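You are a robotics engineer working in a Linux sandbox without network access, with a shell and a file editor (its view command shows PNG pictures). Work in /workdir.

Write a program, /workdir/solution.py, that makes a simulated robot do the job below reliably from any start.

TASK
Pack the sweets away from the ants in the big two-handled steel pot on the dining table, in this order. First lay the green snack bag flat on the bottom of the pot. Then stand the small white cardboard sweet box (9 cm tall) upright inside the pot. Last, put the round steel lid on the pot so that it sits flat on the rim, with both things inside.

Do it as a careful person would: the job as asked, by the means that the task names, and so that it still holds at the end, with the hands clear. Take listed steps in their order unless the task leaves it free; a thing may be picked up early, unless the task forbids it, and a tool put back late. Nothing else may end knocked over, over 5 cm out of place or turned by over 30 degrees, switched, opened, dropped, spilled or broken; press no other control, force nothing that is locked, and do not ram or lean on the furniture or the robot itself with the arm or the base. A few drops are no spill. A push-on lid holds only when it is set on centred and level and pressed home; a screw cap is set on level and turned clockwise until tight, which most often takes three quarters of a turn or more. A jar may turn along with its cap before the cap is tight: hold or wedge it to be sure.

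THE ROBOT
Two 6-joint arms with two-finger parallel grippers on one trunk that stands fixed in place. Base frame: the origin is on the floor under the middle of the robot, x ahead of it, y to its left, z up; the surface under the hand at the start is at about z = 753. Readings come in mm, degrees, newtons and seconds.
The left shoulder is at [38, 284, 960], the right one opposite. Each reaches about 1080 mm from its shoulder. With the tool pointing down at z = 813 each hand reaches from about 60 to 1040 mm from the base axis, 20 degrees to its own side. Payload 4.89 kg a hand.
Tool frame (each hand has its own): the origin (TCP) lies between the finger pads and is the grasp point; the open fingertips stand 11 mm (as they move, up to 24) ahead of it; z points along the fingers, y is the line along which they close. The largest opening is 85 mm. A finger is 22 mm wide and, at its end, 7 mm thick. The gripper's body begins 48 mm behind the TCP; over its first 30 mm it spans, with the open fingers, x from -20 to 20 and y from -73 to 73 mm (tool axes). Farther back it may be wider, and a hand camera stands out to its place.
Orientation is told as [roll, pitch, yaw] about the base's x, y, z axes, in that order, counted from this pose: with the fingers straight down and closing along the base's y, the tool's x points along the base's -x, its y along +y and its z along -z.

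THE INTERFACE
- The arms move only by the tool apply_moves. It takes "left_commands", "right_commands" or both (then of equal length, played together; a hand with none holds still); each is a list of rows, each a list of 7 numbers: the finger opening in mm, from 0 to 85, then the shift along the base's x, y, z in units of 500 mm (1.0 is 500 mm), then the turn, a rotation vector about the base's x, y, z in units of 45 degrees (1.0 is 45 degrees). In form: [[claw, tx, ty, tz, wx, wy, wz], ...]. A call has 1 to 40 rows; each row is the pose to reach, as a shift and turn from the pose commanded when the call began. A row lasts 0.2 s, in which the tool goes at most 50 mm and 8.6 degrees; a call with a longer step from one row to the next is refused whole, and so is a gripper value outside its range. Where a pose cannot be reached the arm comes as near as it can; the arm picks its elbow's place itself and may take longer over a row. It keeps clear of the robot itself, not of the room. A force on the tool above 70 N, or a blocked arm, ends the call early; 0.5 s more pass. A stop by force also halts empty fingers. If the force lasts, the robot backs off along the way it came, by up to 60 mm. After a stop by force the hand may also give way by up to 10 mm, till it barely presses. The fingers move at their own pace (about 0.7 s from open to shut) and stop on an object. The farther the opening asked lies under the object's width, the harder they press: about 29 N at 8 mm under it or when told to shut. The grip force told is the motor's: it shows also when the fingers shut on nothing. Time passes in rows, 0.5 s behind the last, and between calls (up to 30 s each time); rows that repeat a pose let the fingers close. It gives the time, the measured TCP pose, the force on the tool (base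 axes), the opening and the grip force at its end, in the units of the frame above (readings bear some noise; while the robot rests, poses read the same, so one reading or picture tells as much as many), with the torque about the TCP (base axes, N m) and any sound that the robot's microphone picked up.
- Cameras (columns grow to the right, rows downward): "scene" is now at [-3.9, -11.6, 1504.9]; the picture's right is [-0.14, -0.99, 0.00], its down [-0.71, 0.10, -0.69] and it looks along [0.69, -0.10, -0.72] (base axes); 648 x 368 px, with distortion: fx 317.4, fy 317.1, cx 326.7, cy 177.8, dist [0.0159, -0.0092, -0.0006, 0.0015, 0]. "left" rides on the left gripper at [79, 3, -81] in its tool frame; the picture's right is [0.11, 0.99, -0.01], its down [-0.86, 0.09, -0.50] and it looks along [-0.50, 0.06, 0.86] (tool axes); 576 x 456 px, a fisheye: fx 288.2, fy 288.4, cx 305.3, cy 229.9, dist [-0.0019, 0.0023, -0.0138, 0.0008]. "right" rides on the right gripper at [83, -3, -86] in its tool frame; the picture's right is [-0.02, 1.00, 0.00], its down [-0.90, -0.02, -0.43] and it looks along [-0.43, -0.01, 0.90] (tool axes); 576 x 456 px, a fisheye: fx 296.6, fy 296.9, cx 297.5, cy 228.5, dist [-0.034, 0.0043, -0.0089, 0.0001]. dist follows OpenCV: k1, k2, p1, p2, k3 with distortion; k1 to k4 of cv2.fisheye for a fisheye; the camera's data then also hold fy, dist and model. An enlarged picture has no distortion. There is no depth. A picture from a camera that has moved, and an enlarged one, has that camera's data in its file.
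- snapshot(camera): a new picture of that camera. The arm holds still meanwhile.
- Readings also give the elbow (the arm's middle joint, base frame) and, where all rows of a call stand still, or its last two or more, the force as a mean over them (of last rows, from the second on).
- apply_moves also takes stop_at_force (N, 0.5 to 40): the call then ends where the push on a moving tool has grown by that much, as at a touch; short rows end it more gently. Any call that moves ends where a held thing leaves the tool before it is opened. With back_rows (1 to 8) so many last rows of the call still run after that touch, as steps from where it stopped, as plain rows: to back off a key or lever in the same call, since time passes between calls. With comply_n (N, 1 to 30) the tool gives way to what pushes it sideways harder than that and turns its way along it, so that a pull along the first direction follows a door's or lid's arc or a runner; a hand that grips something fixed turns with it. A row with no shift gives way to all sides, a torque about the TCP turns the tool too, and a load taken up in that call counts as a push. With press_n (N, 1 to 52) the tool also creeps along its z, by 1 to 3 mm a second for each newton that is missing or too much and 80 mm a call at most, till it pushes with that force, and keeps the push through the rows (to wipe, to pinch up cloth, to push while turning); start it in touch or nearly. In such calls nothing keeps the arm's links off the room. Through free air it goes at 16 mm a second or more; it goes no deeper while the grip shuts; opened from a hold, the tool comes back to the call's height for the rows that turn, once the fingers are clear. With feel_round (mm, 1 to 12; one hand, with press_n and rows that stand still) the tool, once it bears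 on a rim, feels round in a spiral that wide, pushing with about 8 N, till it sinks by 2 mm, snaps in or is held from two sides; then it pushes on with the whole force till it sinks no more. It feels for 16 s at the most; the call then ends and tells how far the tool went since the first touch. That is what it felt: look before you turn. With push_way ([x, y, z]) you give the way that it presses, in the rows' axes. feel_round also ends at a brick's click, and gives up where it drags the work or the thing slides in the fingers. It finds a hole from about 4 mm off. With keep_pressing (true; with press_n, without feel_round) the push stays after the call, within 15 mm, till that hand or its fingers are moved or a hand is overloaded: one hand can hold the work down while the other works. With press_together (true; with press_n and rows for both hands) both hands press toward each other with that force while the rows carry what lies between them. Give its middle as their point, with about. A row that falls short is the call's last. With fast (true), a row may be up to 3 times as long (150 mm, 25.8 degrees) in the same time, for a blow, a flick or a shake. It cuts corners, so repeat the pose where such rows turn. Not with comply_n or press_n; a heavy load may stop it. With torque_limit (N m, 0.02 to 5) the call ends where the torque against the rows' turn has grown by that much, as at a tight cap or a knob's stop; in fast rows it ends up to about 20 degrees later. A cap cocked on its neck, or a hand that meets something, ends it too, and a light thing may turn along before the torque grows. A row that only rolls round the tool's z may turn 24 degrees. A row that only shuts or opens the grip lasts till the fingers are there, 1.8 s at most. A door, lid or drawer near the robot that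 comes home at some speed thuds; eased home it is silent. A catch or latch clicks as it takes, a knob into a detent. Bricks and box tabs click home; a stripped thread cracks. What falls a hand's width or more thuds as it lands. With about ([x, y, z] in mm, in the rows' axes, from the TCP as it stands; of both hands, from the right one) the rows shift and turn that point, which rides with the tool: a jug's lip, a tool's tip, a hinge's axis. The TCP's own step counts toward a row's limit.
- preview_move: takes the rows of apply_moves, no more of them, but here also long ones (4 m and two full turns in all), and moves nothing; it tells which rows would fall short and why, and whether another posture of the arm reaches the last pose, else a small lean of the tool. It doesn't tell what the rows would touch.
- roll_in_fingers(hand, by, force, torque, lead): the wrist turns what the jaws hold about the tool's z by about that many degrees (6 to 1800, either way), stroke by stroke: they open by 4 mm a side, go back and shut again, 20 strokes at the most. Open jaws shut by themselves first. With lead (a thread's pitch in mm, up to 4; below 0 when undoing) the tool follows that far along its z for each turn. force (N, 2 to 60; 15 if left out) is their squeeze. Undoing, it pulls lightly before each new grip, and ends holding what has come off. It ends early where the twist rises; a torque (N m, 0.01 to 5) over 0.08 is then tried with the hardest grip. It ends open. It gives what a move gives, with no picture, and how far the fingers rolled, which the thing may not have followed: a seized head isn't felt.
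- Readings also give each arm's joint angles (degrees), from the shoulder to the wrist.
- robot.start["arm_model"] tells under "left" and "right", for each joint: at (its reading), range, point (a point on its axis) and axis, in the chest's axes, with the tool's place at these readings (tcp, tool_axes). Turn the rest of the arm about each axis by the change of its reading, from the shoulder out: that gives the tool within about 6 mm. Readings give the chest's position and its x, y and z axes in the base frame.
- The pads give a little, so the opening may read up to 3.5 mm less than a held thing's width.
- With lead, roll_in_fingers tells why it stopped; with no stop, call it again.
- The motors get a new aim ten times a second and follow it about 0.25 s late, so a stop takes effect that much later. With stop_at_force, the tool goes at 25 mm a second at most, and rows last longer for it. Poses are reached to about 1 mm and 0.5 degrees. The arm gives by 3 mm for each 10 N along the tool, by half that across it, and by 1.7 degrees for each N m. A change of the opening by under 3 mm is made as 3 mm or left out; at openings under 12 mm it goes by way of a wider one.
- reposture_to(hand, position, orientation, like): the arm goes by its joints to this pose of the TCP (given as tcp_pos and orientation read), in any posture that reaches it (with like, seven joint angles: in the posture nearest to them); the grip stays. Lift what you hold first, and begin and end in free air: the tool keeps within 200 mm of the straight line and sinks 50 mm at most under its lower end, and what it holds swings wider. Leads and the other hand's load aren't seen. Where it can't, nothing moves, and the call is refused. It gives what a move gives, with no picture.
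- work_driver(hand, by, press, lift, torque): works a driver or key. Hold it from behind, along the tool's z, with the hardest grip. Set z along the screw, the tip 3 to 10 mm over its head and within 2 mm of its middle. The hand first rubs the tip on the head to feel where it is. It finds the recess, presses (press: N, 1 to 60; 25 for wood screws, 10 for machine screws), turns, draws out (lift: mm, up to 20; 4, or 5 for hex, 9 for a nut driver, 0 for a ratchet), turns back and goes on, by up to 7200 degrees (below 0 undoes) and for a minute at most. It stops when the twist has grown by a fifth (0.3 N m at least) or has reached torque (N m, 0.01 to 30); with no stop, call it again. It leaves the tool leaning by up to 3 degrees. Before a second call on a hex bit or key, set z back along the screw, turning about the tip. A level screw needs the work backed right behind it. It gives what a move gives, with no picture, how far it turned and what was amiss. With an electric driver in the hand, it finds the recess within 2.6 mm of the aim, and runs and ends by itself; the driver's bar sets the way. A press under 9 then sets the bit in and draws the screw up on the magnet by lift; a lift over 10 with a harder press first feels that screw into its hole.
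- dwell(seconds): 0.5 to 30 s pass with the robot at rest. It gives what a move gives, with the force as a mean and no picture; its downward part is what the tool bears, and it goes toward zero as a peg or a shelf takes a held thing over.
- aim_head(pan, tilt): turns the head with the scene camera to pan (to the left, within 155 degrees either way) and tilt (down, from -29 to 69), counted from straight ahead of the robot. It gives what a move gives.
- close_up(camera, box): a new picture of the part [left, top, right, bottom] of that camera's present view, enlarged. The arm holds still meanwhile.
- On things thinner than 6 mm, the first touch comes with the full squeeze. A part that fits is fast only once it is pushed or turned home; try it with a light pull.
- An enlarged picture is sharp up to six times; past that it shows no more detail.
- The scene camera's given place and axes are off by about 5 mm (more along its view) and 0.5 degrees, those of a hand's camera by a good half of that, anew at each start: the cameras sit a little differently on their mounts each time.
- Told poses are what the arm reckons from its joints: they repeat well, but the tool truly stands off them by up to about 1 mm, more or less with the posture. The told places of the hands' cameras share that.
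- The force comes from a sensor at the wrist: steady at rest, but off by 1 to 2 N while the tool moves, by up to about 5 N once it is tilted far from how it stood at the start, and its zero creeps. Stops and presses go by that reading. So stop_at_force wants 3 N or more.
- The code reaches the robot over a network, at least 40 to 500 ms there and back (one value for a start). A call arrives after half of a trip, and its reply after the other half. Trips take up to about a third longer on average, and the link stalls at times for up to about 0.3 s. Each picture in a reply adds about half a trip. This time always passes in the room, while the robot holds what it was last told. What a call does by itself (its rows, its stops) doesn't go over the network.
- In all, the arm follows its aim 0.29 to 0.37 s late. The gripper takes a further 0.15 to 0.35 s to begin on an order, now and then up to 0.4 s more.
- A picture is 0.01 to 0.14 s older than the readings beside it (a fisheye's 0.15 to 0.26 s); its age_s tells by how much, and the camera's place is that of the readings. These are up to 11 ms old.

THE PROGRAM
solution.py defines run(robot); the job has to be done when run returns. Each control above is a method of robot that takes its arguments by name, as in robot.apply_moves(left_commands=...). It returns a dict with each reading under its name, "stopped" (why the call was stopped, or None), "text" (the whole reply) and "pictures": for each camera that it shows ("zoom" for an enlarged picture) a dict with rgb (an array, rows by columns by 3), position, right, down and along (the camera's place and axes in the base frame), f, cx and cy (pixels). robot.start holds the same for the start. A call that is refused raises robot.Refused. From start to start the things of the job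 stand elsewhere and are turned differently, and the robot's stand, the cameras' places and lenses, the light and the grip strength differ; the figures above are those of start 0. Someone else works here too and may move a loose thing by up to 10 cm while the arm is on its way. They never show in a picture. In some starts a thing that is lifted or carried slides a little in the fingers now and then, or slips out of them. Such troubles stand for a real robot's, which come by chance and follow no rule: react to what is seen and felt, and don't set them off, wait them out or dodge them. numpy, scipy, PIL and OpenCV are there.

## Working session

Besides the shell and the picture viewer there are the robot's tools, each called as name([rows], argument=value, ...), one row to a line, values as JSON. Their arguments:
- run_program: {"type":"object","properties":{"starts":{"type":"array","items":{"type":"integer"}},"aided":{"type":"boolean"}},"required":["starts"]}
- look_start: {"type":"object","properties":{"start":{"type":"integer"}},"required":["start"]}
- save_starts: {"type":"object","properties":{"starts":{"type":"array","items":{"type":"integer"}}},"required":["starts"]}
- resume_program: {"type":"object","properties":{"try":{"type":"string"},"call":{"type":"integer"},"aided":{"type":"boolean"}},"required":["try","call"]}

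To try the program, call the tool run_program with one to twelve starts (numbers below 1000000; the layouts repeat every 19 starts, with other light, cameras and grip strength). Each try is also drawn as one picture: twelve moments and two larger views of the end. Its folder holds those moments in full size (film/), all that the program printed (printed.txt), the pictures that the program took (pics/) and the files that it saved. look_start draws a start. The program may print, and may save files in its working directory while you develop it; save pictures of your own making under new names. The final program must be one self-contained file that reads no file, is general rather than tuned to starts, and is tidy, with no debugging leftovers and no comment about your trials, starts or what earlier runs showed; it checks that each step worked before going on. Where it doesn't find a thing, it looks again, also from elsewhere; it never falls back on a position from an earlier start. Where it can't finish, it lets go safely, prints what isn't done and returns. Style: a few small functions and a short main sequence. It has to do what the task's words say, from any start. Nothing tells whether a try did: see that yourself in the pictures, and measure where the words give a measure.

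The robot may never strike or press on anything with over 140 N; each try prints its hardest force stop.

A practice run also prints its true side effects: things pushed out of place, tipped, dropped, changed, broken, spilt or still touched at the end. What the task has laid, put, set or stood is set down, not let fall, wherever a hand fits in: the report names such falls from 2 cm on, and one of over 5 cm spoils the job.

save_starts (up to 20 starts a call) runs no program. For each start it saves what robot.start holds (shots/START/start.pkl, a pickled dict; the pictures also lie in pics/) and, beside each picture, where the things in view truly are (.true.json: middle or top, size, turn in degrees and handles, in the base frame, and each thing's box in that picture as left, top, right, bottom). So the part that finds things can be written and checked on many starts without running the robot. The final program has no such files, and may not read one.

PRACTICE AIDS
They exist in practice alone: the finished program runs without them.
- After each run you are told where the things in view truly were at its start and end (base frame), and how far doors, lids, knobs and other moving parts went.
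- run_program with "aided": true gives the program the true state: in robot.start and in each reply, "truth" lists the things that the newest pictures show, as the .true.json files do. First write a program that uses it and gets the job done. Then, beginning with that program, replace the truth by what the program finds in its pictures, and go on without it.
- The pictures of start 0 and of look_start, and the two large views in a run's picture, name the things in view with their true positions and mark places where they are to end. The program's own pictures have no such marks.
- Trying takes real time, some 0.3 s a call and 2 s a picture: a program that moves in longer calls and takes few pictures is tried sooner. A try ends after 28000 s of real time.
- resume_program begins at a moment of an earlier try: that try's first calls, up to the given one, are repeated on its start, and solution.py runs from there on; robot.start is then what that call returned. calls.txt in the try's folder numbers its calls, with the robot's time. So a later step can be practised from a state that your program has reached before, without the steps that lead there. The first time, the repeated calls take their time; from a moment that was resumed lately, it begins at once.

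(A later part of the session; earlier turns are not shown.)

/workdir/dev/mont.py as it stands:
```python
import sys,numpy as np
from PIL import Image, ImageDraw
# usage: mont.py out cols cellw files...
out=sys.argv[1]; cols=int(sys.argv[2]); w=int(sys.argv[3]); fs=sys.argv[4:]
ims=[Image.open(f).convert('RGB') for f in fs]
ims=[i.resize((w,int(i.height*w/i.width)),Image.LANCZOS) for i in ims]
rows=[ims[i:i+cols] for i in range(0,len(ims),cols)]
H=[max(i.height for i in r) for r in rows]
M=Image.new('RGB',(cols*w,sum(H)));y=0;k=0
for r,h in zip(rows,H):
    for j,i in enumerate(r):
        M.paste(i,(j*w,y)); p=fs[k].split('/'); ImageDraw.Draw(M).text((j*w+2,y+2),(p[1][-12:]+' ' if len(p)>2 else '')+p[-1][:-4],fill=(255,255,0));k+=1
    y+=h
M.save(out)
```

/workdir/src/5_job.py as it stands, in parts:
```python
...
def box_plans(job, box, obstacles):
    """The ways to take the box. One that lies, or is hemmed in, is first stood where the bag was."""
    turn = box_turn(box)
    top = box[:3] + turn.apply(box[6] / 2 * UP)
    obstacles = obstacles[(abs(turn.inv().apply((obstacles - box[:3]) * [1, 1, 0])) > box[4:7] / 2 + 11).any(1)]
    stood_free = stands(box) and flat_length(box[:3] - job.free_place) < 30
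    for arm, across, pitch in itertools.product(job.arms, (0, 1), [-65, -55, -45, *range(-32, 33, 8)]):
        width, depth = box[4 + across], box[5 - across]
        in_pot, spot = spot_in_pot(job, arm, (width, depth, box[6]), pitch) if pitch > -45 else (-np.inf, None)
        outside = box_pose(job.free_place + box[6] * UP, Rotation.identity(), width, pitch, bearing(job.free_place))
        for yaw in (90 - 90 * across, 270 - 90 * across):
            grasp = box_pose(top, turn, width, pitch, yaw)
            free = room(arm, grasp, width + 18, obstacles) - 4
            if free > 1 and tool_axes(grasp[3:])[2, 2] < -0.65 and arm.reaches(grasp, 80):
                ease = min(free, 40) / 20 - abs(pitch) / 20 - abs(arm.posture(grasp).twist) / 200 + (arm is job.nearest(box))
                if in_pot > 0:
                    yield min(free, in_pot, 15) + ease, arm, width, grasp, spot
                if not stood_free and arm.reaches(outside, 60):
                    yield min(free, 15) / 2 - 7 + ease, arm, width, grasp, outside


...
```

run_program(starts=[51,55,48,57,58,50,61], aided=true)

```text
start 51: the program ran to its end; ended at 876 s after 380 calls; force stops 0; side effects: none; picture: runs/022_start51/film.png
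truly, at the start (base frame, mm): coconut candy bag middle [497.0, -225.0, 755.0]; sweet box middle [453.0, -391.0, 785.0], turned 154.0 degrees; pot lid middle [557.0, 28.0, 762.0], turned 105.0 degrees; stock pot middle [809.0, -72.0, 816.0], turned 84.0 degrees; vitamin tub middle [684.0, -399.0, 919.0], turned 99.0 degrees; milk powder tin middle [685.0, -404.0, 820.0], turned 99.0 degrees; tea box middle [463.0, -503.0, 783.0], turned 94.0 degrees; tea glass middle [777.0, -321.0, 796.0], turned 85.0 degrees; small glass middle [490.0, -570.0, 783.0], turned 80.0 degrees
truly, at the end (base frame, mm): coconut candy bag middle [502.0, -251.0, 754.0]; sweet box middle [454.0, -390.0, 785.0], turned 159.0 degrees; pot lid middle [557.0, 28.0, 762.0], turned 105.0 degrees; stock pot middle [809.0, -72.0, 816.0], turned 84.0 degrees; vitamin tub middle [684.0, -399.0, 919.0], turned 99.0 degrees; tea box middle [463.0, -503.0, 783.0], turned 94.0 degrees; small glass middle [490.0, -570.0, 783.0], turned 80.0 degrees; milk powder tin middle [685.0, -404.0, 820.0], turned 99.0 degrees
FORCE bag_low
Trouble: forced drop.
Trouble: the bag is not in the fingers.
Trouble: the bag is not in the fingers.
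Trouble: the bag is not in the fingers.
Trouble: the bag is not in the fingers.
Trouble: the bag is not in the fingers.
Trouble: the bag is not in the fingers.
Trouble: the bag is not in the fingers.
Trouble: the bag is not in the fingers.
Trouble: the bag is no longer where it was.
Trouble: the bag is not in the fingers.
Trouble: the bag is no longer where it was.
Trouble: the bag is not in the fingers.
Not done: lay the bag flat in the pot; stand the box upright in the pot; put the lid flat on the pot's rim

start 55: the program ran to its end; ended at 271 s after 140 calls; force stops 0; side effects: snack bag on the floor; picture: runs/022_start55/film.png
truly, at the start (base frame, mm): coconut candy bag middle [476.0, -202.0, 766.0]; sweet box middle [821.0, -282.0, 795.0], turned -131.0 degrees; pot lid middle [545.0, 57.0, 774.0], turned 96.0 degrees; stock pot middle [802.0, -86.0, 827.0], turned 102.0 degrees; vitamin tub middle [643.0, -442.0, 925.0], turned 89.0 degrees; milk powder tin middle [642.0, -447.0, 829.0], turned 89.0 degrees; tea glass middle [688.0, -323.0, 807.0], turned 39.0 degrees; tea box middle [441.0, -466.0, 793.0], turned 63.0 degrees; small glass middle [466.0, -543.0, 795.0], turned 69.0 degrees
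truly, at the end (base frame, mm): coconut candy bag middle [150.0, -450.0, 17.0]; sweet box middle [821.0, -282.0, 795.0], turned -131.0 degrees; pot lid middle [545.0, 57.0, 774.0], turned 96.0 degrees; stock pot middle [802.0, -86.0, 827.0], turned 102.0 degrees; vitamin tub middle [643.0, -442.0, 925.0], turned 89.0 degrees; tea box middle [441.0, -466.0, 793.0], turned 63.0 degrees; small glass middle [466.0, -543.0, 795.0], turned 69.0 degrees; milk powder tin middle [642.0, -447.0, 829.0], turned 89.0 degrees
FORCE bag_high
Trouble: forced drop.
Trouble: the bag is not in the fingers.
Trouble: the bag was not found.
Not done: lay the bag flat in the pot; stand the box upright in the pot; put the lid flat on the pot's rim

start 48: the program ran to its end; ended at 166 s after 74 calls; force stops 0; side effects: none; picture: runs/022_start48/film.png
truly, at the start (base frame, mm): coconut candy bag middle [573.0, -169.0, 755.0]; sweet box middle [686.0, -242.0, 783.0], turned -155.0 degrees; pot lid middle [605.0, 99.0, 763.0], turned 107.0 degrees; stock pot middle [875.0, 8.0, 816.0], turned 103.0 degrees; vitamin tub middle [817.0, -376.0, 916.0], turned 137.0 degrees; tea box middle [569.0, -447.0, 781.0], turned 106.0 degrees; tea glass middle [796.0, -231.0, 796.0], turned 138.0 degrees
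truly, at the end (base frame, mm): coconut candy bag middle [883.0, 16.0, 763.0]; stock pot top [875.0, 8.0, 746.0], turned 103.0 degrees; sweet box middle [686.0, -242.0, 783.0], turned -155.0 degrees; pot lid middle [605.0, 99.0, 763.0], turned 107.0 degrees; stock pot middle [875.0, 8.0, 816.0], turned 103.0 degrees; vitamin tub middle [817.0, -376.0, 916.0], turned 137.0 degrees; tea glass middle [796.0, -231.0, 796.0], turned 138.0 degrees; milk powder tin middle [820.0, -379.0, 819.0], turned 137.0 degrees; tea box middle [569.0, -447.0, 781.0], turned 106.0 degrees
Traceback (most recent call last):
  File "solution.py", line 986, in run
    try: _run(_R(robot))
         ~~~~^^^^^^^^^^^
  File "solution.py", line 908, in run
    steps_left(job)[0](job)
    ~~~~~~~~~~~~~~~~~~^^^^^
  File "solution.py", line 853, in stand_box
    arm, width, grasp, spot = job.choose('box', box_plans(job, box, obstacles))
                              ~~~~~~~~~~^^^^^^^^^^^^^^^^^^^^^^^^^^^^^^^^^^^^^^^
  File "solution.py", line 966, in _ch
    plans=list(plans); r=_bp(self,name,plans); print(_t(),'plan',name,round(max(p[0] for p in plans),1),r[0].name,*[np.round(x).astype(int).tolist() for x in r[1:]]); return r
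                         ~~~^^^^^^^^^^^^^^^^^
  File "solution.py", line 684, in choose
    self.tried.append((name, tool_axes(best[2][3:])))
                                       ~~~~~~~^^^^
IndexError: invalid index to scalar variable.

start 57: the program ran to its end; ended at 161 s after 72 calls; force stops 0; side effects: none; picture: runs/022_start57/film.png
truly, at the start (base frame, mm): coconut candy bag middle [526.0, -121.0, 767.0]; sweet box middle [564.0, -243.0, 798.0], turned -96.0 degrees; pot lid middle [572.0, 138.0, 774.0], turned 72.0 degrees; stock pot middle [852.0, -3.0, 828.0], turned 73.0 degrees; vitamin tub middle [743.0, -350.0, 931.0], turned 133.0 degrees; milk powder tin middle [746.0, -354.0, 831.0], turned 132.0 degrees; tea glass middle [793.0, -217.0, 808.0], turned 101.0 degrees; tea box middle [492.0, -390.0, 795.0], turned 57.0 degrees; small glass middle [483.0, -463.0, 796.0], turned 76.0 degrees; omelette plate middle [900.0, -388.0, 765.0], turned 30.0 degrees
truly, at the end (base frame, mm): coconut candy bag middle [868.0, -11.0, 772.0]; stock pot top [852.0, -3.0, 758.0], turned 73.0 degrees; sweet box middle [564.0, -243.0, 798.0], turned -96.0 degrees; pot lid middle [572.0, 138.0, 774.0], turned 72.0 degrees; stock pot middle [852.0, -3.0, 828.0], turned 73.0 degrees; vitamin tub middle [743.0, -350.0, 931.0], turned 133.0 degrees; tea box middle [492.0, -390.0, 795.0], turned 57.0 degrees; milk powder tin middle [746.0, -354.0, 831.0], turned 132.0 degrees; tea glass middle [793.0, -217.0, 808.0], turned 101.0 degrees; small glass middle [483.0, -463.0, 796.0], turned 76.0 degrees
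Traceback (most recent call last):
  File "solution.py", line 986, in run
    try: _run(_R(robot))
         ~~~~^^^^^^^^^^^
  File "solution.py", line 908, in run
    steps_left(job)[0](job)
    ~~~~~~~~~~~~~~~~~~^^^^^
  File "solution.py", line 853, in stand_box
    arm, width, grasp, spot = job.choose('box', box_plans(job, box, obstacles))
                              ~~~~~~~~~~^^^^^^^^^^^^^^^^^^^^^^^^^^^^^^^^^^^^^^^
  File "solution.py", line 966, in _ch
    plans=list(plans); r=_bp(self,name,plans); print(_t(),'plan',name,round(max(p[0] for p in plans),1),r[0].name,*[np.round(x).astype(int).tolist() for x in r[1:]]); return r
                         ~~~^^^^^^^^^^^^^^^^^
  File "solution.py", line 684, in choose
    self.tried.append((name, tool_axes(best[2][3:])))
                                       ~~~~~~~^^^^
IndexError: invalid index to scalar variable.

start 58: the program ran to its end; ended at 366 s after 149 calls; force stops 0; side effects: none; picture: runs/022_start58/film.png
truly, at the start (base frame, mm): coconut candy bag middle [521.0, -56.0, 770.0]; sweet box middle [508.0, -229.0, 798.0], turned 106.0 degrees; pot lid middle [558.0, 191.0, 778.0], turned 83.0 degrees; stock pot middle [827.0, 100.0, 831.0], turned 105.0 degrees; vitamin tub middle [672.0, -245.0, 933.0], turned 105.0 degrees; milk powder tin middle [673.0, -250.0, 835.0], turned 105.0 degrees; tea box middle [507.0, -334.0, 796.0], turned 103.0 degrees; tea glass middle [760.0, -123.0, 811.0], turned 82.0 degrees
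truly, at the end (base frame, mm): coconut candy bag middle [846.0, 99.0, 775.0]; stock pot top [827.0, 100.0, 761.0], turned 105.0 degrees; sweet box middle [508.0, -229.0, 798.0], turned 106.0 degrees; pot lid middle [558.0, 191.0, 778.0], turned 83.0 degrees; stock pot middle [827.0, 100.0, 831.0], turned 105.0 degrees; vitamin tub middle [672.0, -245.0, 933.0], turned 105.0 degrees; milk powder tin middle [673.0, -250.0, 835.0], turned 105.0 degrees; tea box middle [507.0, -334.0, 796.0], turned 103.0 degrees; small glass middle [565.0, -402.0, 799.0], turned 53.0 degrees; tea glass middle [760.0, -123.0, 811.0], turned 82.0 degrees
FORCE bag_low
Trouble: forced drop.
Trouble: no hand can get at the bag and bring it to the pot.
Trouble: the bag is not in the fingers.
Traceback (most recent call last):
  File "solution.py", line 986, in run
    try: _run(_R(robot))
         ~~~~^^^^^^^^^^^
  File "solution.py", line 908, in run
    steps_left(job)[0](job)
    ~~~~~~~~~~~~~~~~~~^^^^^
  File "solution.py", line 853, in stand_box
    arm, width, grasp, spot = job.choose('box', box_plans(job, box, obstacles))
                              ~~~~~~~~~~^^^^^^^^^^^^^^^^^^^^^^^^^^^^^^^^^^^^^^^
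  File "solution.py", line 966, in _ch
    plans=list(plans); r=_bp(self,name,plans); print(_t(),'plan',name,round(max(p[0] for p in plans),1),r[0].name,*[np.round(x).astype(int).tolist() for x in r[1:]]); return r
                         ~~~^^^^^^^^^^^^^^^^^
  File "solution.py", line 684, in choose
    self.tried.append((name, tool_axes(best[2][3:])))
                                       ~~~~~~~^^^^
IndexError: invalid index to scalar variable.

start 50: the program ran to its end; ended at 183 s after 74 calls; force stops 0; side effects: none; picture: runs/022_start50/film.png
truly, at the start (base frame, mm): coconut candy bag middle [502.0, -108.0, 757.0]; sweet box middle [528.0, -318.0, 785.0], turned 65.0 degrees; pot lid middle [526.0, 144.0, 764.0], turned 96.0 degrees; stock pot middle [800.0, 57.0, 818.0], turned 77.0 degrees; vitamin tub middle [658.0, -333.0, 919.0], turned 73.0 degrees; milk powder tin middle [656.0, -338.0, 821.0], turned 72.0 degrees; tea glass middle [773.0, -177.0, 798.0], turned 98.0 degrees; tea box middle [488.0, -388.0, 782.0], turned 98.0 degrees; small glass middle [542.0, -442.0, 785.0], turned 33.0 degrees; omelette plate middle [898.0, -277.0, 757.0], turned 91.0 degrees
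truly, at the end (base frame, mm): coconut candy bag middle [807.0, 31.0, 764.0]; stock pot top [800.0, 57.0, 748.0], turned 77.0 degrees; sweet box middle [528.0, -318.0, 785.0], turned 65.0 degrees; pot lid middle [526.0, 144.0, 764.0], turned 96.0 degrees; stock pot middle [800.0, 57.0, 818.0], turned 77.0 degrees; vitamin tub middle [658.0, -333.0, 919.0], turned 73.0 degrees; milk powder tin middle [656.0, -338.0, 821.0], turned 72.0 degrees; tea box middle [488.0, -388.0, 782.0], turned 98.0 degrees; small glass middle [542.0, -442.0, 785.0], turned 33.0 degrees; tea glass middle [773.0, -177.0, 798.0], turned 98.0 degrees
Traceback (most recent call last):
  File "solution.py", line 986, in run
    try: _run(_R(robot))
         ~~~~^^^^^^^^^^^
  File "solution.py", line 908, in run
    steps_left(job)[0](job)
    ~~~~~~~~~~~~~~~~~~^^^^^
  File "solution.py", line 853, in stand_box
    arm, width, grasp, spot = job.choose('box', box_plans(job, box, obstacles))
                              ~~~~~~~~~~^^^^^^^^^^^^^^^^^^^^^^^^^^^^^^^^^^^^^^^
  File "solution.py", line 966, in _ch
    plans=list(plans); r=_bp(self,name,plans); print(_t(),'plan',name,round(max(p[0] for p in plans),1),r[0].name,*[np.round(x).astype(int).tolist() for x in r[1:]]); return r
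                         ~~~^^^^^^^^^^^^^^^^^
  File "solution.py", line 684, in choose
    self.tried.append((name, tool_axes(best[2][3:])))
                                       ~~~~~~~^^^^
IndexError: invalid index to scalar variable.

start 61: the program ran to its end; ended at 168 s after 74 calls; force stops 0; side effects: none; picture: runs/022_start61/film.png
truly, at the start (base frame, mm): coconut candy bag middle [577.0, -40.0, 757.0]; sweet box middle [564.0, -182.0, 785.0], turned 115.0 degrees; pot lid middle [587.0, 220.0, 765.0], turned 94.0 degrees; stock pot middle [871.0, 129.0, 818.0], turned 104.0 degrees; vitamin tub middle [722.0, -255.0, 918.0], turned 85.0 degrees; tea box middle [570.0, -316.0, 783.0], turned 104.0 degrees; milk powder tin middle [722.0, -260.0, 820.0], turned 85.0 degrees; small glass middle [578.0, -384.0, 786.0], turned 84.0 degrees; tea glass middle [873.0, -109.0, 798.0], turned 108.0 degrees
truly, at the end (base frame, mm): coconut candy bag middle [863.0, 103.0, 767.0]; stock pot top [871.0, 129.0, 748.0], turned 104.0 degrees; sweet box middle [564.0, -182.0, 785.0], turned 115.0 degrees; pot lid middle [587.0, 220.0, 765.0], turned 94.0 degrees; stock pot middle [871.0, 129.0, 818.0], turned 104.0 degrees; vitamin tub middle [722.0, -255.0, 918.0], turned 85.0 degrees; milk powder tin middle [722.0, -260.0, 820.0], turned 85.0 degrees; tea box middle [570.0, -316.0, 783.0], turned 104.0 degrees; small glass middle [578.0, -384.0, 786.0], turned 84.0 degrees; tea glass middle [873.0, -109.0, 798.0], turned 108.0 degrees
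Traceback (most recent call last):
  File "solution.py", line 986, in run
    try: _run(_R(robot))
         ~~~~^^^^^^^^^^^
  File "solution.py", line 908, in run
    steps_left(job)[0](job)
    ~~~~~~~~~~~~~~~~~~^^^^^
  File "solution.py", line 853, in stand_box
    arm, width, grasp, spot = job.choose('box', box_plans(job, box, obstacles))
                              ~~~~~~~~~~^^^^^^^^^^^^^^^^^^^^^^^^^^^^^^^^^^^^^^^
  File "solution.py", line 966, in _ch
    plans=list(plans); r=_bp(self,name,plans); print(_t(),'plan',name,round(max(p[0] for p in plans),1),r[0].name,*[np.round(x).astype(int).tolist() for x in r[1:]]); return r
                         ~~~^^^^^^^^^^^^^^^^^
  File "solution.py", line 684, in choose
    self.tried.append((name, tool_axes(best[2][3:])))
                                       ~~~~~~~^^^^
IndexError: invalid index to scalar variable.
```

```bash
cd /workdir && sed -i 's/ease, arm, width, grasp, /ease, arm, grasp, width, /; s/arm, width, grasp, spot = job.choose/arm, grasp, width, spot = job.choose/' src/5_job.py; for s in 51 55 58; do echo == $s; grep -E "bag|FORCE|heard" runs/022_start$s/out.txt | grep -v "None\|+1 \|unmoved" | sed -n '/FORCE/,$p' | head -9 | tr -s ' ' | sed 's/, / /g; s/\.[0-9] / /g' | cut -c1-190; done; grep -h "see_bag.*+3.*| T" runs/022_*/out.txt | grep -v None | sed 's/.*\] m/m/'; python3 dev/mont.py dev/v.png 3 460 runs/022_start51/v{22,27,28}.png runs/022_start55/v{22,27,28}.png
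```

```text
== 51
FORCE bag_low
137 see_bag v22+4 [495 -205 759 107 -1 -0 3 2 5 -8 3 -6 -7 -5 1 6.7] m1.95 0.81 | T [495 -202 754.0] top 33 z [6 10 9 6]
137 plan bag 40 right [470 -126 776 -52 0 16] [476 -144 743] [0 1 0] 1
Trouble: the bag is not in the fingers.
199 see_bag v33+4 [496 -212 759 106 -2 -0 2 3 5 -8 3 -6 -7 -4 1 6.4] m1.89 0 | T [496 -209 754.0] top 33 z [6 10 9 6]
199 plan bag 42 right [473 -133 776 -52 0 16] [478 -151 743] [0 1 0] 1
Trouble: the bag is not in the fingers.
260 see_bag v44+4 [498 -220 759 106 -2 -0 2 2 5 -8 3 -6 -7 -4 1 5.9] m1.89 0 | T [498 -216 754.0] top 33 z [6 10 9 6]
260 plan bag 41 right [475 -140 776 52 0 195] [480 -158 743] [0 1 0] -1
== 55
FORCE bag_high
128 see_bag v22+4 [488 -174 768 79 -6 1 -4 3 5 -6 5 -3 1 -2 -3 0.9] m1.91 0 | T [489 -170 766.0] top 29 z [11 21 9 1]
128 plan bag 39 right [473 -255 785 52 0 -9] [476 -237 752] [0 -1 0] -1
Trouble: the bag is not in the fingers.
Trouble: the bag was not found.
Not done: lay the bag flat in the pot; stand the box upright in the pot; put the lid flat on the pot's rim
== 58
FORCE bag_low
157 see_bag v22+4 [506 -33 773 78 -0 1 -1 0 2 -0 1 -1 1 -0 -1 -0.3] m2.10 0.91 | T [507 -34 770.0] top 27 z [16 18 15 15]
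Trouble: no hand can get at the bag and bring it to the pot.
195 see_bag v30+4 [506 -33 773 78 -0 1 -1 0 2 -1 1 -1 1 -0 -1 -0.5] m2.09 0 | T [507 -34 770.0] top 27 z [16 18 15 15]
202 plan bag 69 left [524 50 790 -52 0 -12] [520 32 757] [0 1 0] 1
Trouble: the bag is not in the fingers.
270 see_bag v41+4 [502 -48 773 80 -0 1 -2 0 1 -1 1 -1 1 -0 -2 -1.2] m2.03 0.92 | T [504 -48 770.0] top 27 z [16 18 15 15]
276 plan bag 69 left [517 37 790 -52 0 -9] [514 18 757] [0 1 0] 1
346 see_bag v50+3 [845 99 778 184 -2 0 1 1 2 -0 0 -1 -0 1 -1 0.0] m2.04 0.84 | T [846 99 775.0] top 32 z [19 26 21 23]
m1.68 0.81 | T [883.0, 16.0, 763.0] top 50 z [26, 25, 14, 10]
m1.94 0.84 | T [807.0, 31.0, 764.0] top 40 z [36, 5, 19, 26]
m1.98 0.84 | T [868.0, -11.0, 772.0] top 32 z [24, 29, 23, 23]
m2.04 0.84 | T [846.0, 99.0, 775.0] top 32 z [19, 26, 21, 23]
m1.66 0.81 | T [863.0, 103.0, 767.0] top 53 z [43, 16, 22, 32]
```

View /workdir/dev/v.png

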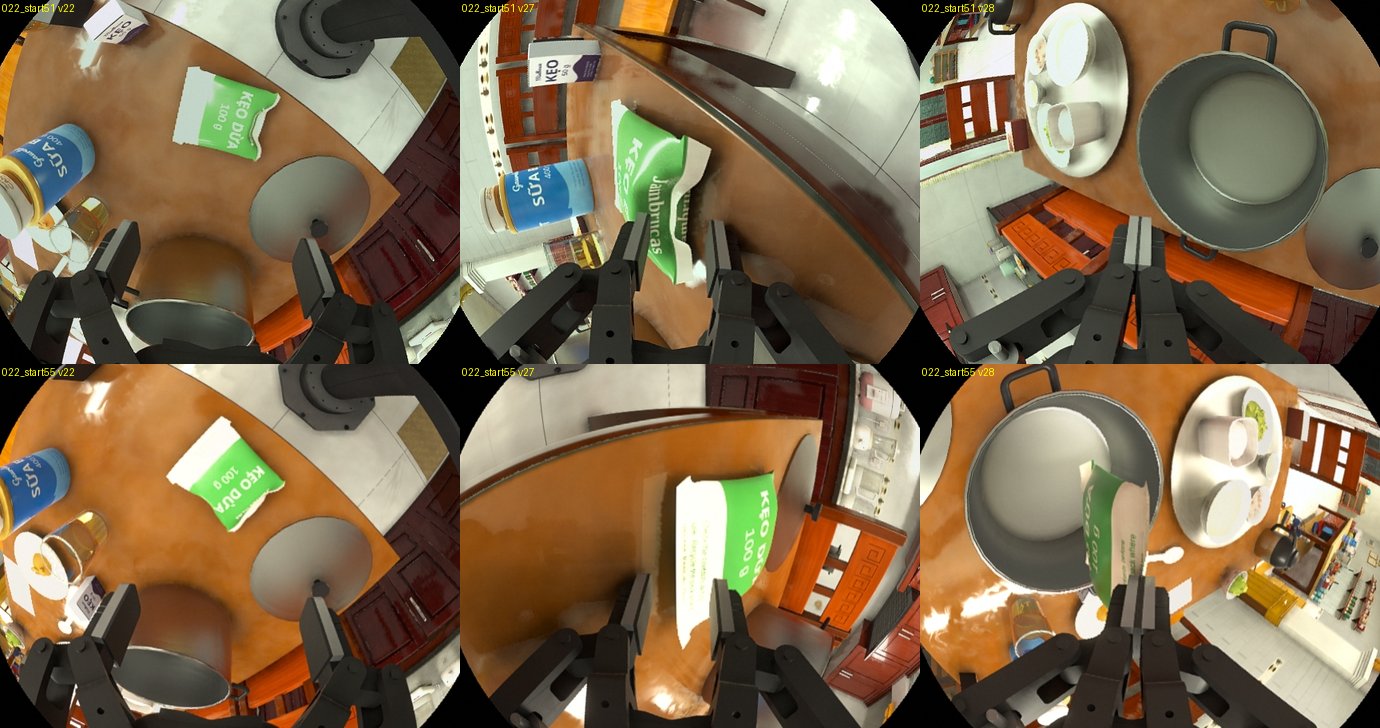

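```bash
cd /workdir && ls . src dev && cat src/1_geom.py src/2_vision.py
```

```text
.:
dev
pics
runs
shots
solution.py
src
start0

dev:
a1.py
cal_009_start0.pkl
cal_009_start17.pkl
cal_009_start5.pkl
cal_009_start6.pkl
cal_010_start0.pkl
cal_010_start1.pkl
cal_010_start10.pkl
cal_010_start11.pkl
cal_010_start2.pkl
cal_010_start3.pkl
cal_010_start4.pkl
cal_010_start5.pkl
cal_010_start6.pkl
cal_010_start7.pkl
cal_010_start8.pkl
cal_010_start9.pkl
chair.py
d2.py
data.py
depth.py
e1.py
e2.py
e3.py
e4.py
e5.py
ed.py
grid.py
hang.py
inpot.py
keys.py
lib.py
m0.png
m1.png
m2.png
m3.png
mk.sh
mont.py
o.sh
pick.py
src_v1
src_v2
st.py
summ.py
t2.py
t3.py
t4.py
t5.py
t_bagz.py
t_cal.py
t_obs.py
t_plan.py
trace.py
v.png
v2.png
x_bag.py
x_carry.py
x_force.py
x_keys.py
x_lay.py
x_modes.py
x_pinch.py
x_soft.py

src:
1_geom.py
2_vision.py
3_things.py
4_arm.py
5_job.py
"""Pack the snack bag and the sweet box into the stock pot, then put the lid on.

Lengths are in mm and angles in degrees, in the base frame. A pose is [x, y, z, roll, pitch, yaw].
"""
import collections
import contextlib
import itertools

import cv2
import numpy as np
from scipy.optimize import least_squares
from scipy.spatial.transform import Rotation

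UP = np.array([0.0, 0.0, 1.0])
TOOL_DOWN = np.diag([-1.0, 1.0, -1.0])
HAND_CAMERA = np.array([81.0, 0.0, -84.0])
OPEN, WRIST_RADIUS = 85, 45

# Nominal sizes: the fits start from them and measure what matters.
TABLE_HEIGHT = 753.0
POT_RADIUS, POT_HEIGHT, POT_WALL, POT_FLOOR = 117.5, 150.0, 5.5, 5.0
LID_RADIUS, KNOB_RADIUS, KNOB_MIDDLE, KNOB_TOP = 119.0, 16.0, 37.0, 43.0
BAG_LENGTH, BAG_WIDTH, SEAL_HEIGHT = 136.0, 109.0, 16.5
BOX_SIZE = np.array([48.0, 29.0, 87.0])

# Heights at which the empty and the loaded hand pass over what stands on the table.
CLEAR_HEIGHT, CARRY_HEIGHT = TABLE_HEIGHT + 255, TABLE_HEIGHT + 320


class Trouble(Exception):
    """A step did not work out."""


class Lost(Trouble):
    """A thing was searched for everywhere in vain."""


def require(condition, trouble):
    if not condition:
        raise Trouble(trouble)


# ---------------------------------------------------------------- geometry

def way(degrees):
    """Level unit vector(s) at the given bearing(s)."""
    a = np.radians(degrees)
    return np.stack([np.cos(a), np.sin(a), np.zeros_like(a)], -1)


def bearing(vector):
    return np.degrees(np.arctan2(vector[..., 1], vector[..., 0]))


def flat_length(vector):
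    return np.hypot(vector[..., 0], vector[..., 1])


def unit(vector):
    return vector / (np.linalg.norm(vector, axis=-1, keepdims=True) + 1e-9)


def wrap(degrees):
    return (degrees + 180) % 360 - 180


def turn_of(angles):
    return Rotation.from_euler('xyz', angles, degrees=True)


def turn_about(vector):
    return Rotation.from_rotvec(vector, degrees=True)


def angles_of(turn):
    return turn.as_euler('xyz', degrees=True)


def tool_axes(angles):
    return turn_of(angles).as_matrix() @ TOOL_DOWN


def pose_with(point, tool_point, angles):
    """The pose(s) that put a point of the tool frame at a point of the base frame."""
    angles = np.asarray(angles, float)
    return np.concatenate([point - tool_axes(angles) @ np.asarray(tool_point, float), angles], -1)


def placed(pose, tool_points):
    """Points of the tool frame in the base frame, for one pose or many."""
    return pose[..., None, :3] + np.asarray(tool_points, float) @ tool_axes(pose[..., 3:]).swapaxes(-1, -2)


def shifted(pose, by):
    return pose + np.r_[by, 0, 0, 0]


def chain(corners, step):
    """Points along a polyline."""
    corners = np.asarray(corners, float)
    return np.vstack([np.linspace(a, b, int(np.linalg.norm(b - a) / step) + 2) for a, b in zip(corners, corners[1:])])


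def tip(width):
    """How far the fingertips stand ahead of the TCP at this opening."""
    return np.sqrt(57.5 ** 2 - (width / 2 - 5.5) ** 2) - 33.1


def hand_outline(width):
    """Points on the outside of fingers, body, plug and camera, in the tool frame."""
    end, half = tip(width), width / 2
    knuckle = np.interp(width, [0, 30, 85], [60, 65, 69])
    finger = chain([(11, half + 7, end), (11, half + 13, end - 8), (14, half + 14, end - 38), (14, half + 31, end - 48),
                    (14, knuckle, -66 - width / 4), (28, 28, -107), (28, 28, -180)], 9)
    plug = chain([(-52, 15, -125), (-52, 15, -87), (-25, 15, -87)], 15)
    camera = chain([(40, 18, -112), (70, 18, -90), (95, 18, -81), (106, 18, -108)], 12)
    side = np.vstack([finger, finger * [-1, 1, 1], plug, camera])
    return np.vstack([side, side * [1, -1, 1]])


# ---------------------------------------------------------------- pictures

class View:
    """A picture with its camera. `error` is that camera's mounting error (shift, turn), as far as known."""

    def __init__(self, picture, error):
        self.camera, self.error = picture, error
        self.position = np.asarray(picture['position'], float)
        self.frame = np.array([picture['right'], picture['down'], picture['along']])
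        rgb = cv2.GaussianBlur(np.asarray(picture['rgb'], np.float32) / 255, (0, 0), 0.8)
        self.lab = cv2.cvtColor(rgb, cv2.COLOR_RGB2Lab) * np.float32([0.7, 1, 1])
        high, low = rgb.max(-1) + 0.02, rgb.min(-1) + 0.02
        green = np.clip(8 * (rgb[..., 1] - rgb[..., ::2].max(-1)) / high - 0.6, 0, 1)
        grey = np.clip(6 * low / high - 4, 0, 1)
        self.tints = np.dstack([green, grey * np.clip(3 * high - 0.9, 0, 1), grey, np.clip(2 - 5 * high, 0, 1)])
        self.free = np.zeros(high.shape, np.float32)
        self.free[3:-3, 3:-3] = 1
        if picture.get('model') == 'fisheye':
            rows, columns = np.indices(high.shape)
            self.free[np.hypot(columns - picture['cx'], rows - picture['cy']) > picture['f']] = 0

    def hide_hand(self, pose, width):
        """Leave out the part of the picture that the camera's own hand covers."""
        end, half = tip(width), width / 2
        pad = [(15, half - 4, end + 4), (15, half + 17, end + 4), (17, half - 4, end - 45), (17, half + 18, end - 45)]
        links = [(23, half - 4, end - 35), (23, half + 36, end - 40), (23, 72, -80), (23, 4, -80)]
        palm = [(22, 0, -48), (22, 45, -48), (40, 0, -85), (40, 45, -85)]
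        for part, side in itertools.product((pad, links, palm), (1, -1)):
            corners = np.vstack([np.multiply(part, [x, side, 1]) for x in (1, -1)])
            cv2.fillConvexPoly(self.free, cv2.convexHull(self.project(placed(pose, corners)).astype(np.int32)), 0)

    def project(self, points, error=None):
        error = self.error if error is None else error
        q = ((points - self.position) @ self.frame.T - error[:3]) @ turn_about(error[3:]).as_matrix()
        x, y, z = q[..., 0], q[..., 1], q[..., 2]
        c, k = self.camera, self.camera.get('dist')
        if c.get('model') == 'fisheye':
            r = np.hypot(x, y) + 1e-9
            angle = np.arctan2(r, z)
            scale = angle * np.polyval([*k[::-1], 1], np.minimum(angle, 1.2) ** 2) / r
            x, y = x * scale, y * scale
        else:
            x, y = (np.clip(v / np.maximum(z, 1), -1.8, 1.8) for v in (x, y))
            if k is not None:
                r2 = x * x + y * y
                scale = np.polyval([k[4], k[1], k[0], 1], np.minimum(r2, 2.2))
                x, y = (x * scale + 2 * k[2] * x * y + k[3] * (r2 + 2 * x * x),
                        y * scale + 2 * k[3] * x * y + k[2] * (r2 + 2 * y * y))
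        return np.stack([c['f'] * x + c['cx'], c.get('fy', c['f']) * y + c['cy']], -1)

    def plan(self, grid):
        """What the picture shows on a level grid: edges (length = strength, angle doubled), tints, visibility."""
        pixels = self.project(grid)
        lab = sample(self.lab, pixels)
        seen = cv2.erode(sample(self.free, pixels), np.ones((3, 3)))
        gx, gy = cv2.Sobel(lab, -1, 0, 1) / 4, cv2.Sobel(lab, -1, 1, 0) / 4
        xx, yy, xy = (gx * gx).sum(-1), (gy * gy).sum(-1), (gx * gy).sum(-1)
        edges = np.dstack([xx - yy, 2 * xy]) / (xx + yy + 12)[..., None]
        return np.dstack([edges, sample(self.tints, pixels)]) * seen[..., None], seen


GREEN, WHITE, GREY, DARK = np.eye(4)


def sample(image, pixels):
    return cv2.remap(image, pixels.astype(np.float32), None, cv2.INTER_LINEAR)


def level_grid(middle, span, cell):
    steps = np.arange(-int(span / cell), int(span / cell) + 1) * cell
    return middle + np.stack(np.meshgrid(steps, steps, [0], indexing='ij'), -1)[:, :, 0]


def overlay(views, grid):
    """The mean plan of several views: only what lies at the grid's height falls together in it."""
    plans, seen = zip(*(view.plan(grid) for view in views))
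    return sum(plans) / np.maximum(sum(seen), 0.75 * len(views))[..., None]


def match(views, middle, span, shape, yaws=(0,), cell=2.5, extent=125, count=1):
    """The best places of a level shape near `middle`, as (score, point, yaw).

    shape(x, y) gives the signed distance from its outline and a list of (zone, wanted tints).
    """
    plan = overlay(views, level_grid(middle, span + extent, cell))
    local = level_grid(0, extent, cell)
    scores = []
    for yaw in yaws:
        distance, zones = shape(local @ way(yaw), local @ way(yaw + 90))
        normal = 2 * np.arctan2(*np.gradient(distance)[::-1])
        line = np.exp(-(distance / cell) ** 2)
        tints = sum(zone[..., None] / zone.sum() * tint for zone, tint in zones)
        kernel = np.dstack([np.cos(normal) * line / line.sum(), np.sin(normal) * line / line.sum(), tints])
        scores.append(sum(cv2.matchTemplate(plan[..., i].astype(np.float32), kernel[..., i].astype(np.float32), cv2.TM_CCORR)
                          for i in range(6) if kernel[..., i].any()))
    best, which, found = np.max(scores, 0), np.argmax(scores, 0), []
    for _ in range(count):
        i, j = np.unravel_index(best.argmax(), best.shape)
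        found.append((best[i, j], middle + cell * np.array([i - len(best) // 2, j - len(best) // 2, 0]), yaws[which[i, j]]))
        cv2.circle(best, (int(j), int(i)), int(40 / cell), -9, -1)
    return found


def find_edges(view, points, tangents, reach, light):
    """The strongest edge within `reach` across each point of an outline: pixel, normal per mm, strength, seen."""
    pixels = view.project(points)
    normals = unit(view.project(points + tangents) - pixels)[:, ::-1] * [1, -1]
    scale = view.camera['f'] / np.linalg.norm(points - view.position, axis=1, keepdims=True)
    steps = np.linspace(-1, 1, 41)
    line = pixels[:, None] + (np.maximum(reach * scale, 1.5) * steps)[..., None] * normals[:, None]
    change = sample(view.lab, line + normals[:, None]) - sample(view.lab, line - normals[:, None])
    contrast = np.linalg.norm(change * [light, 1, 1], axis=-1)
    peaks = (contrast[:, 1:-1] >= contrast[:, :-2]) & (contrast[:, 1:-1] > contrast[:, 2:])
    best = (peaks * contrast[:, 1:-1] * (1 - 0.5 * steps[1:-1] ** 2)).argmax(1) + 1
    rows, seen = np.arange(len(points)), sample(view.free, line).min(1) > 0.9
    strength = np.clip((contrast[rows, best] - 1.5) / 4, 0, 1) * peaks.any(1) * seen
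    return line[rows, best], normals / np.maximum(scale, 0.7), strength, seen


def fit(views, outline, guess, spread, reaches=(6, 3, 2), light=1.0, calibrate=False):
    """Fit outline(values, eye) -> (points, tangents) to the edges in the views; a zero tangent hides its point.

    Returns the values and the share of the visible outline that lies on edges. `light` weighs brightness against
    colour. With `calibrate`, the mounting error of the views' camera is fitted too.
    """
    n = len(guess)
    prior = np.r_[guess, np.zeros(6 * calibrate)]
    spread = np.r_[spread, [3, 3, 3, 0.4, 0.4, 0.4] * calibrate]
    values = prior.copy()

    def misses(x):
        return np.concatenate([((view.project(outline(x[:n], view.position)[0], x[n:] if calibrate else None) - pixels)
                                * normals).sum(1) for view, (pixels, normals, _, _) in zip(views, edges)])

    def residuals(x):
        miss = misses(x)
        return np.r_[strength * miss / np.sqrt(1 + (2 * miss / reach) ** 2), (x - prior) / spread]

    for reach in reaches:
        edges = [find_edges(view, *outline(values[:n], view.position), reach, light) for view in views]
        shown = np.concatenate([outline(values[:n], view.position)[1].any(1) & edge[3] for view, edge in zip(views, edges)])
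        strength = np.concatenate([edge[2] for edge in edges]) * shown
        values = least_squares(residuals, values, x_scale=spread, max_nfev=12).x
        if calibrate:
            views[0].error[:] = values[n:]
    return values[:n], (strength * (abs(misses(values)) < 1.5)).sum() / max(shown.sum(), 0.2 * len(shown))


def standing_edges(views, middle, span):
    """The highest points near `middle` (on the table) at which all views show the same edge in the same colour."""
    ground = level_grid(middle, span, 2.5)
    tops = np.zeros(ground.shape[:2], np.float32)
    for height in range(36, 230, 4):
        grid = ground + height * UP
        edges = flat_length(np.mean([view.plan(grid)[0] for view in views], 0))
        scatter = np.linalg.norm(np.std([sample(view.lab, view.project(grid)) for view in views], 0), axis=-1)
        _, labels, stats, _ = cv2.connectedComponentsWithStats(np.uint8((edges > 0.7) & (scatter < 9)))
        tops[(labels > 0) & (stats[labels, cv2.CC_STAT_AREA] >= 10)] = height
    tops = cv2.dilate(tops, np.ones((2, 2)))[::2, ::2]
    return (ground[::2, ::2] + tops[..., None] * UP)[tops > 0]
```

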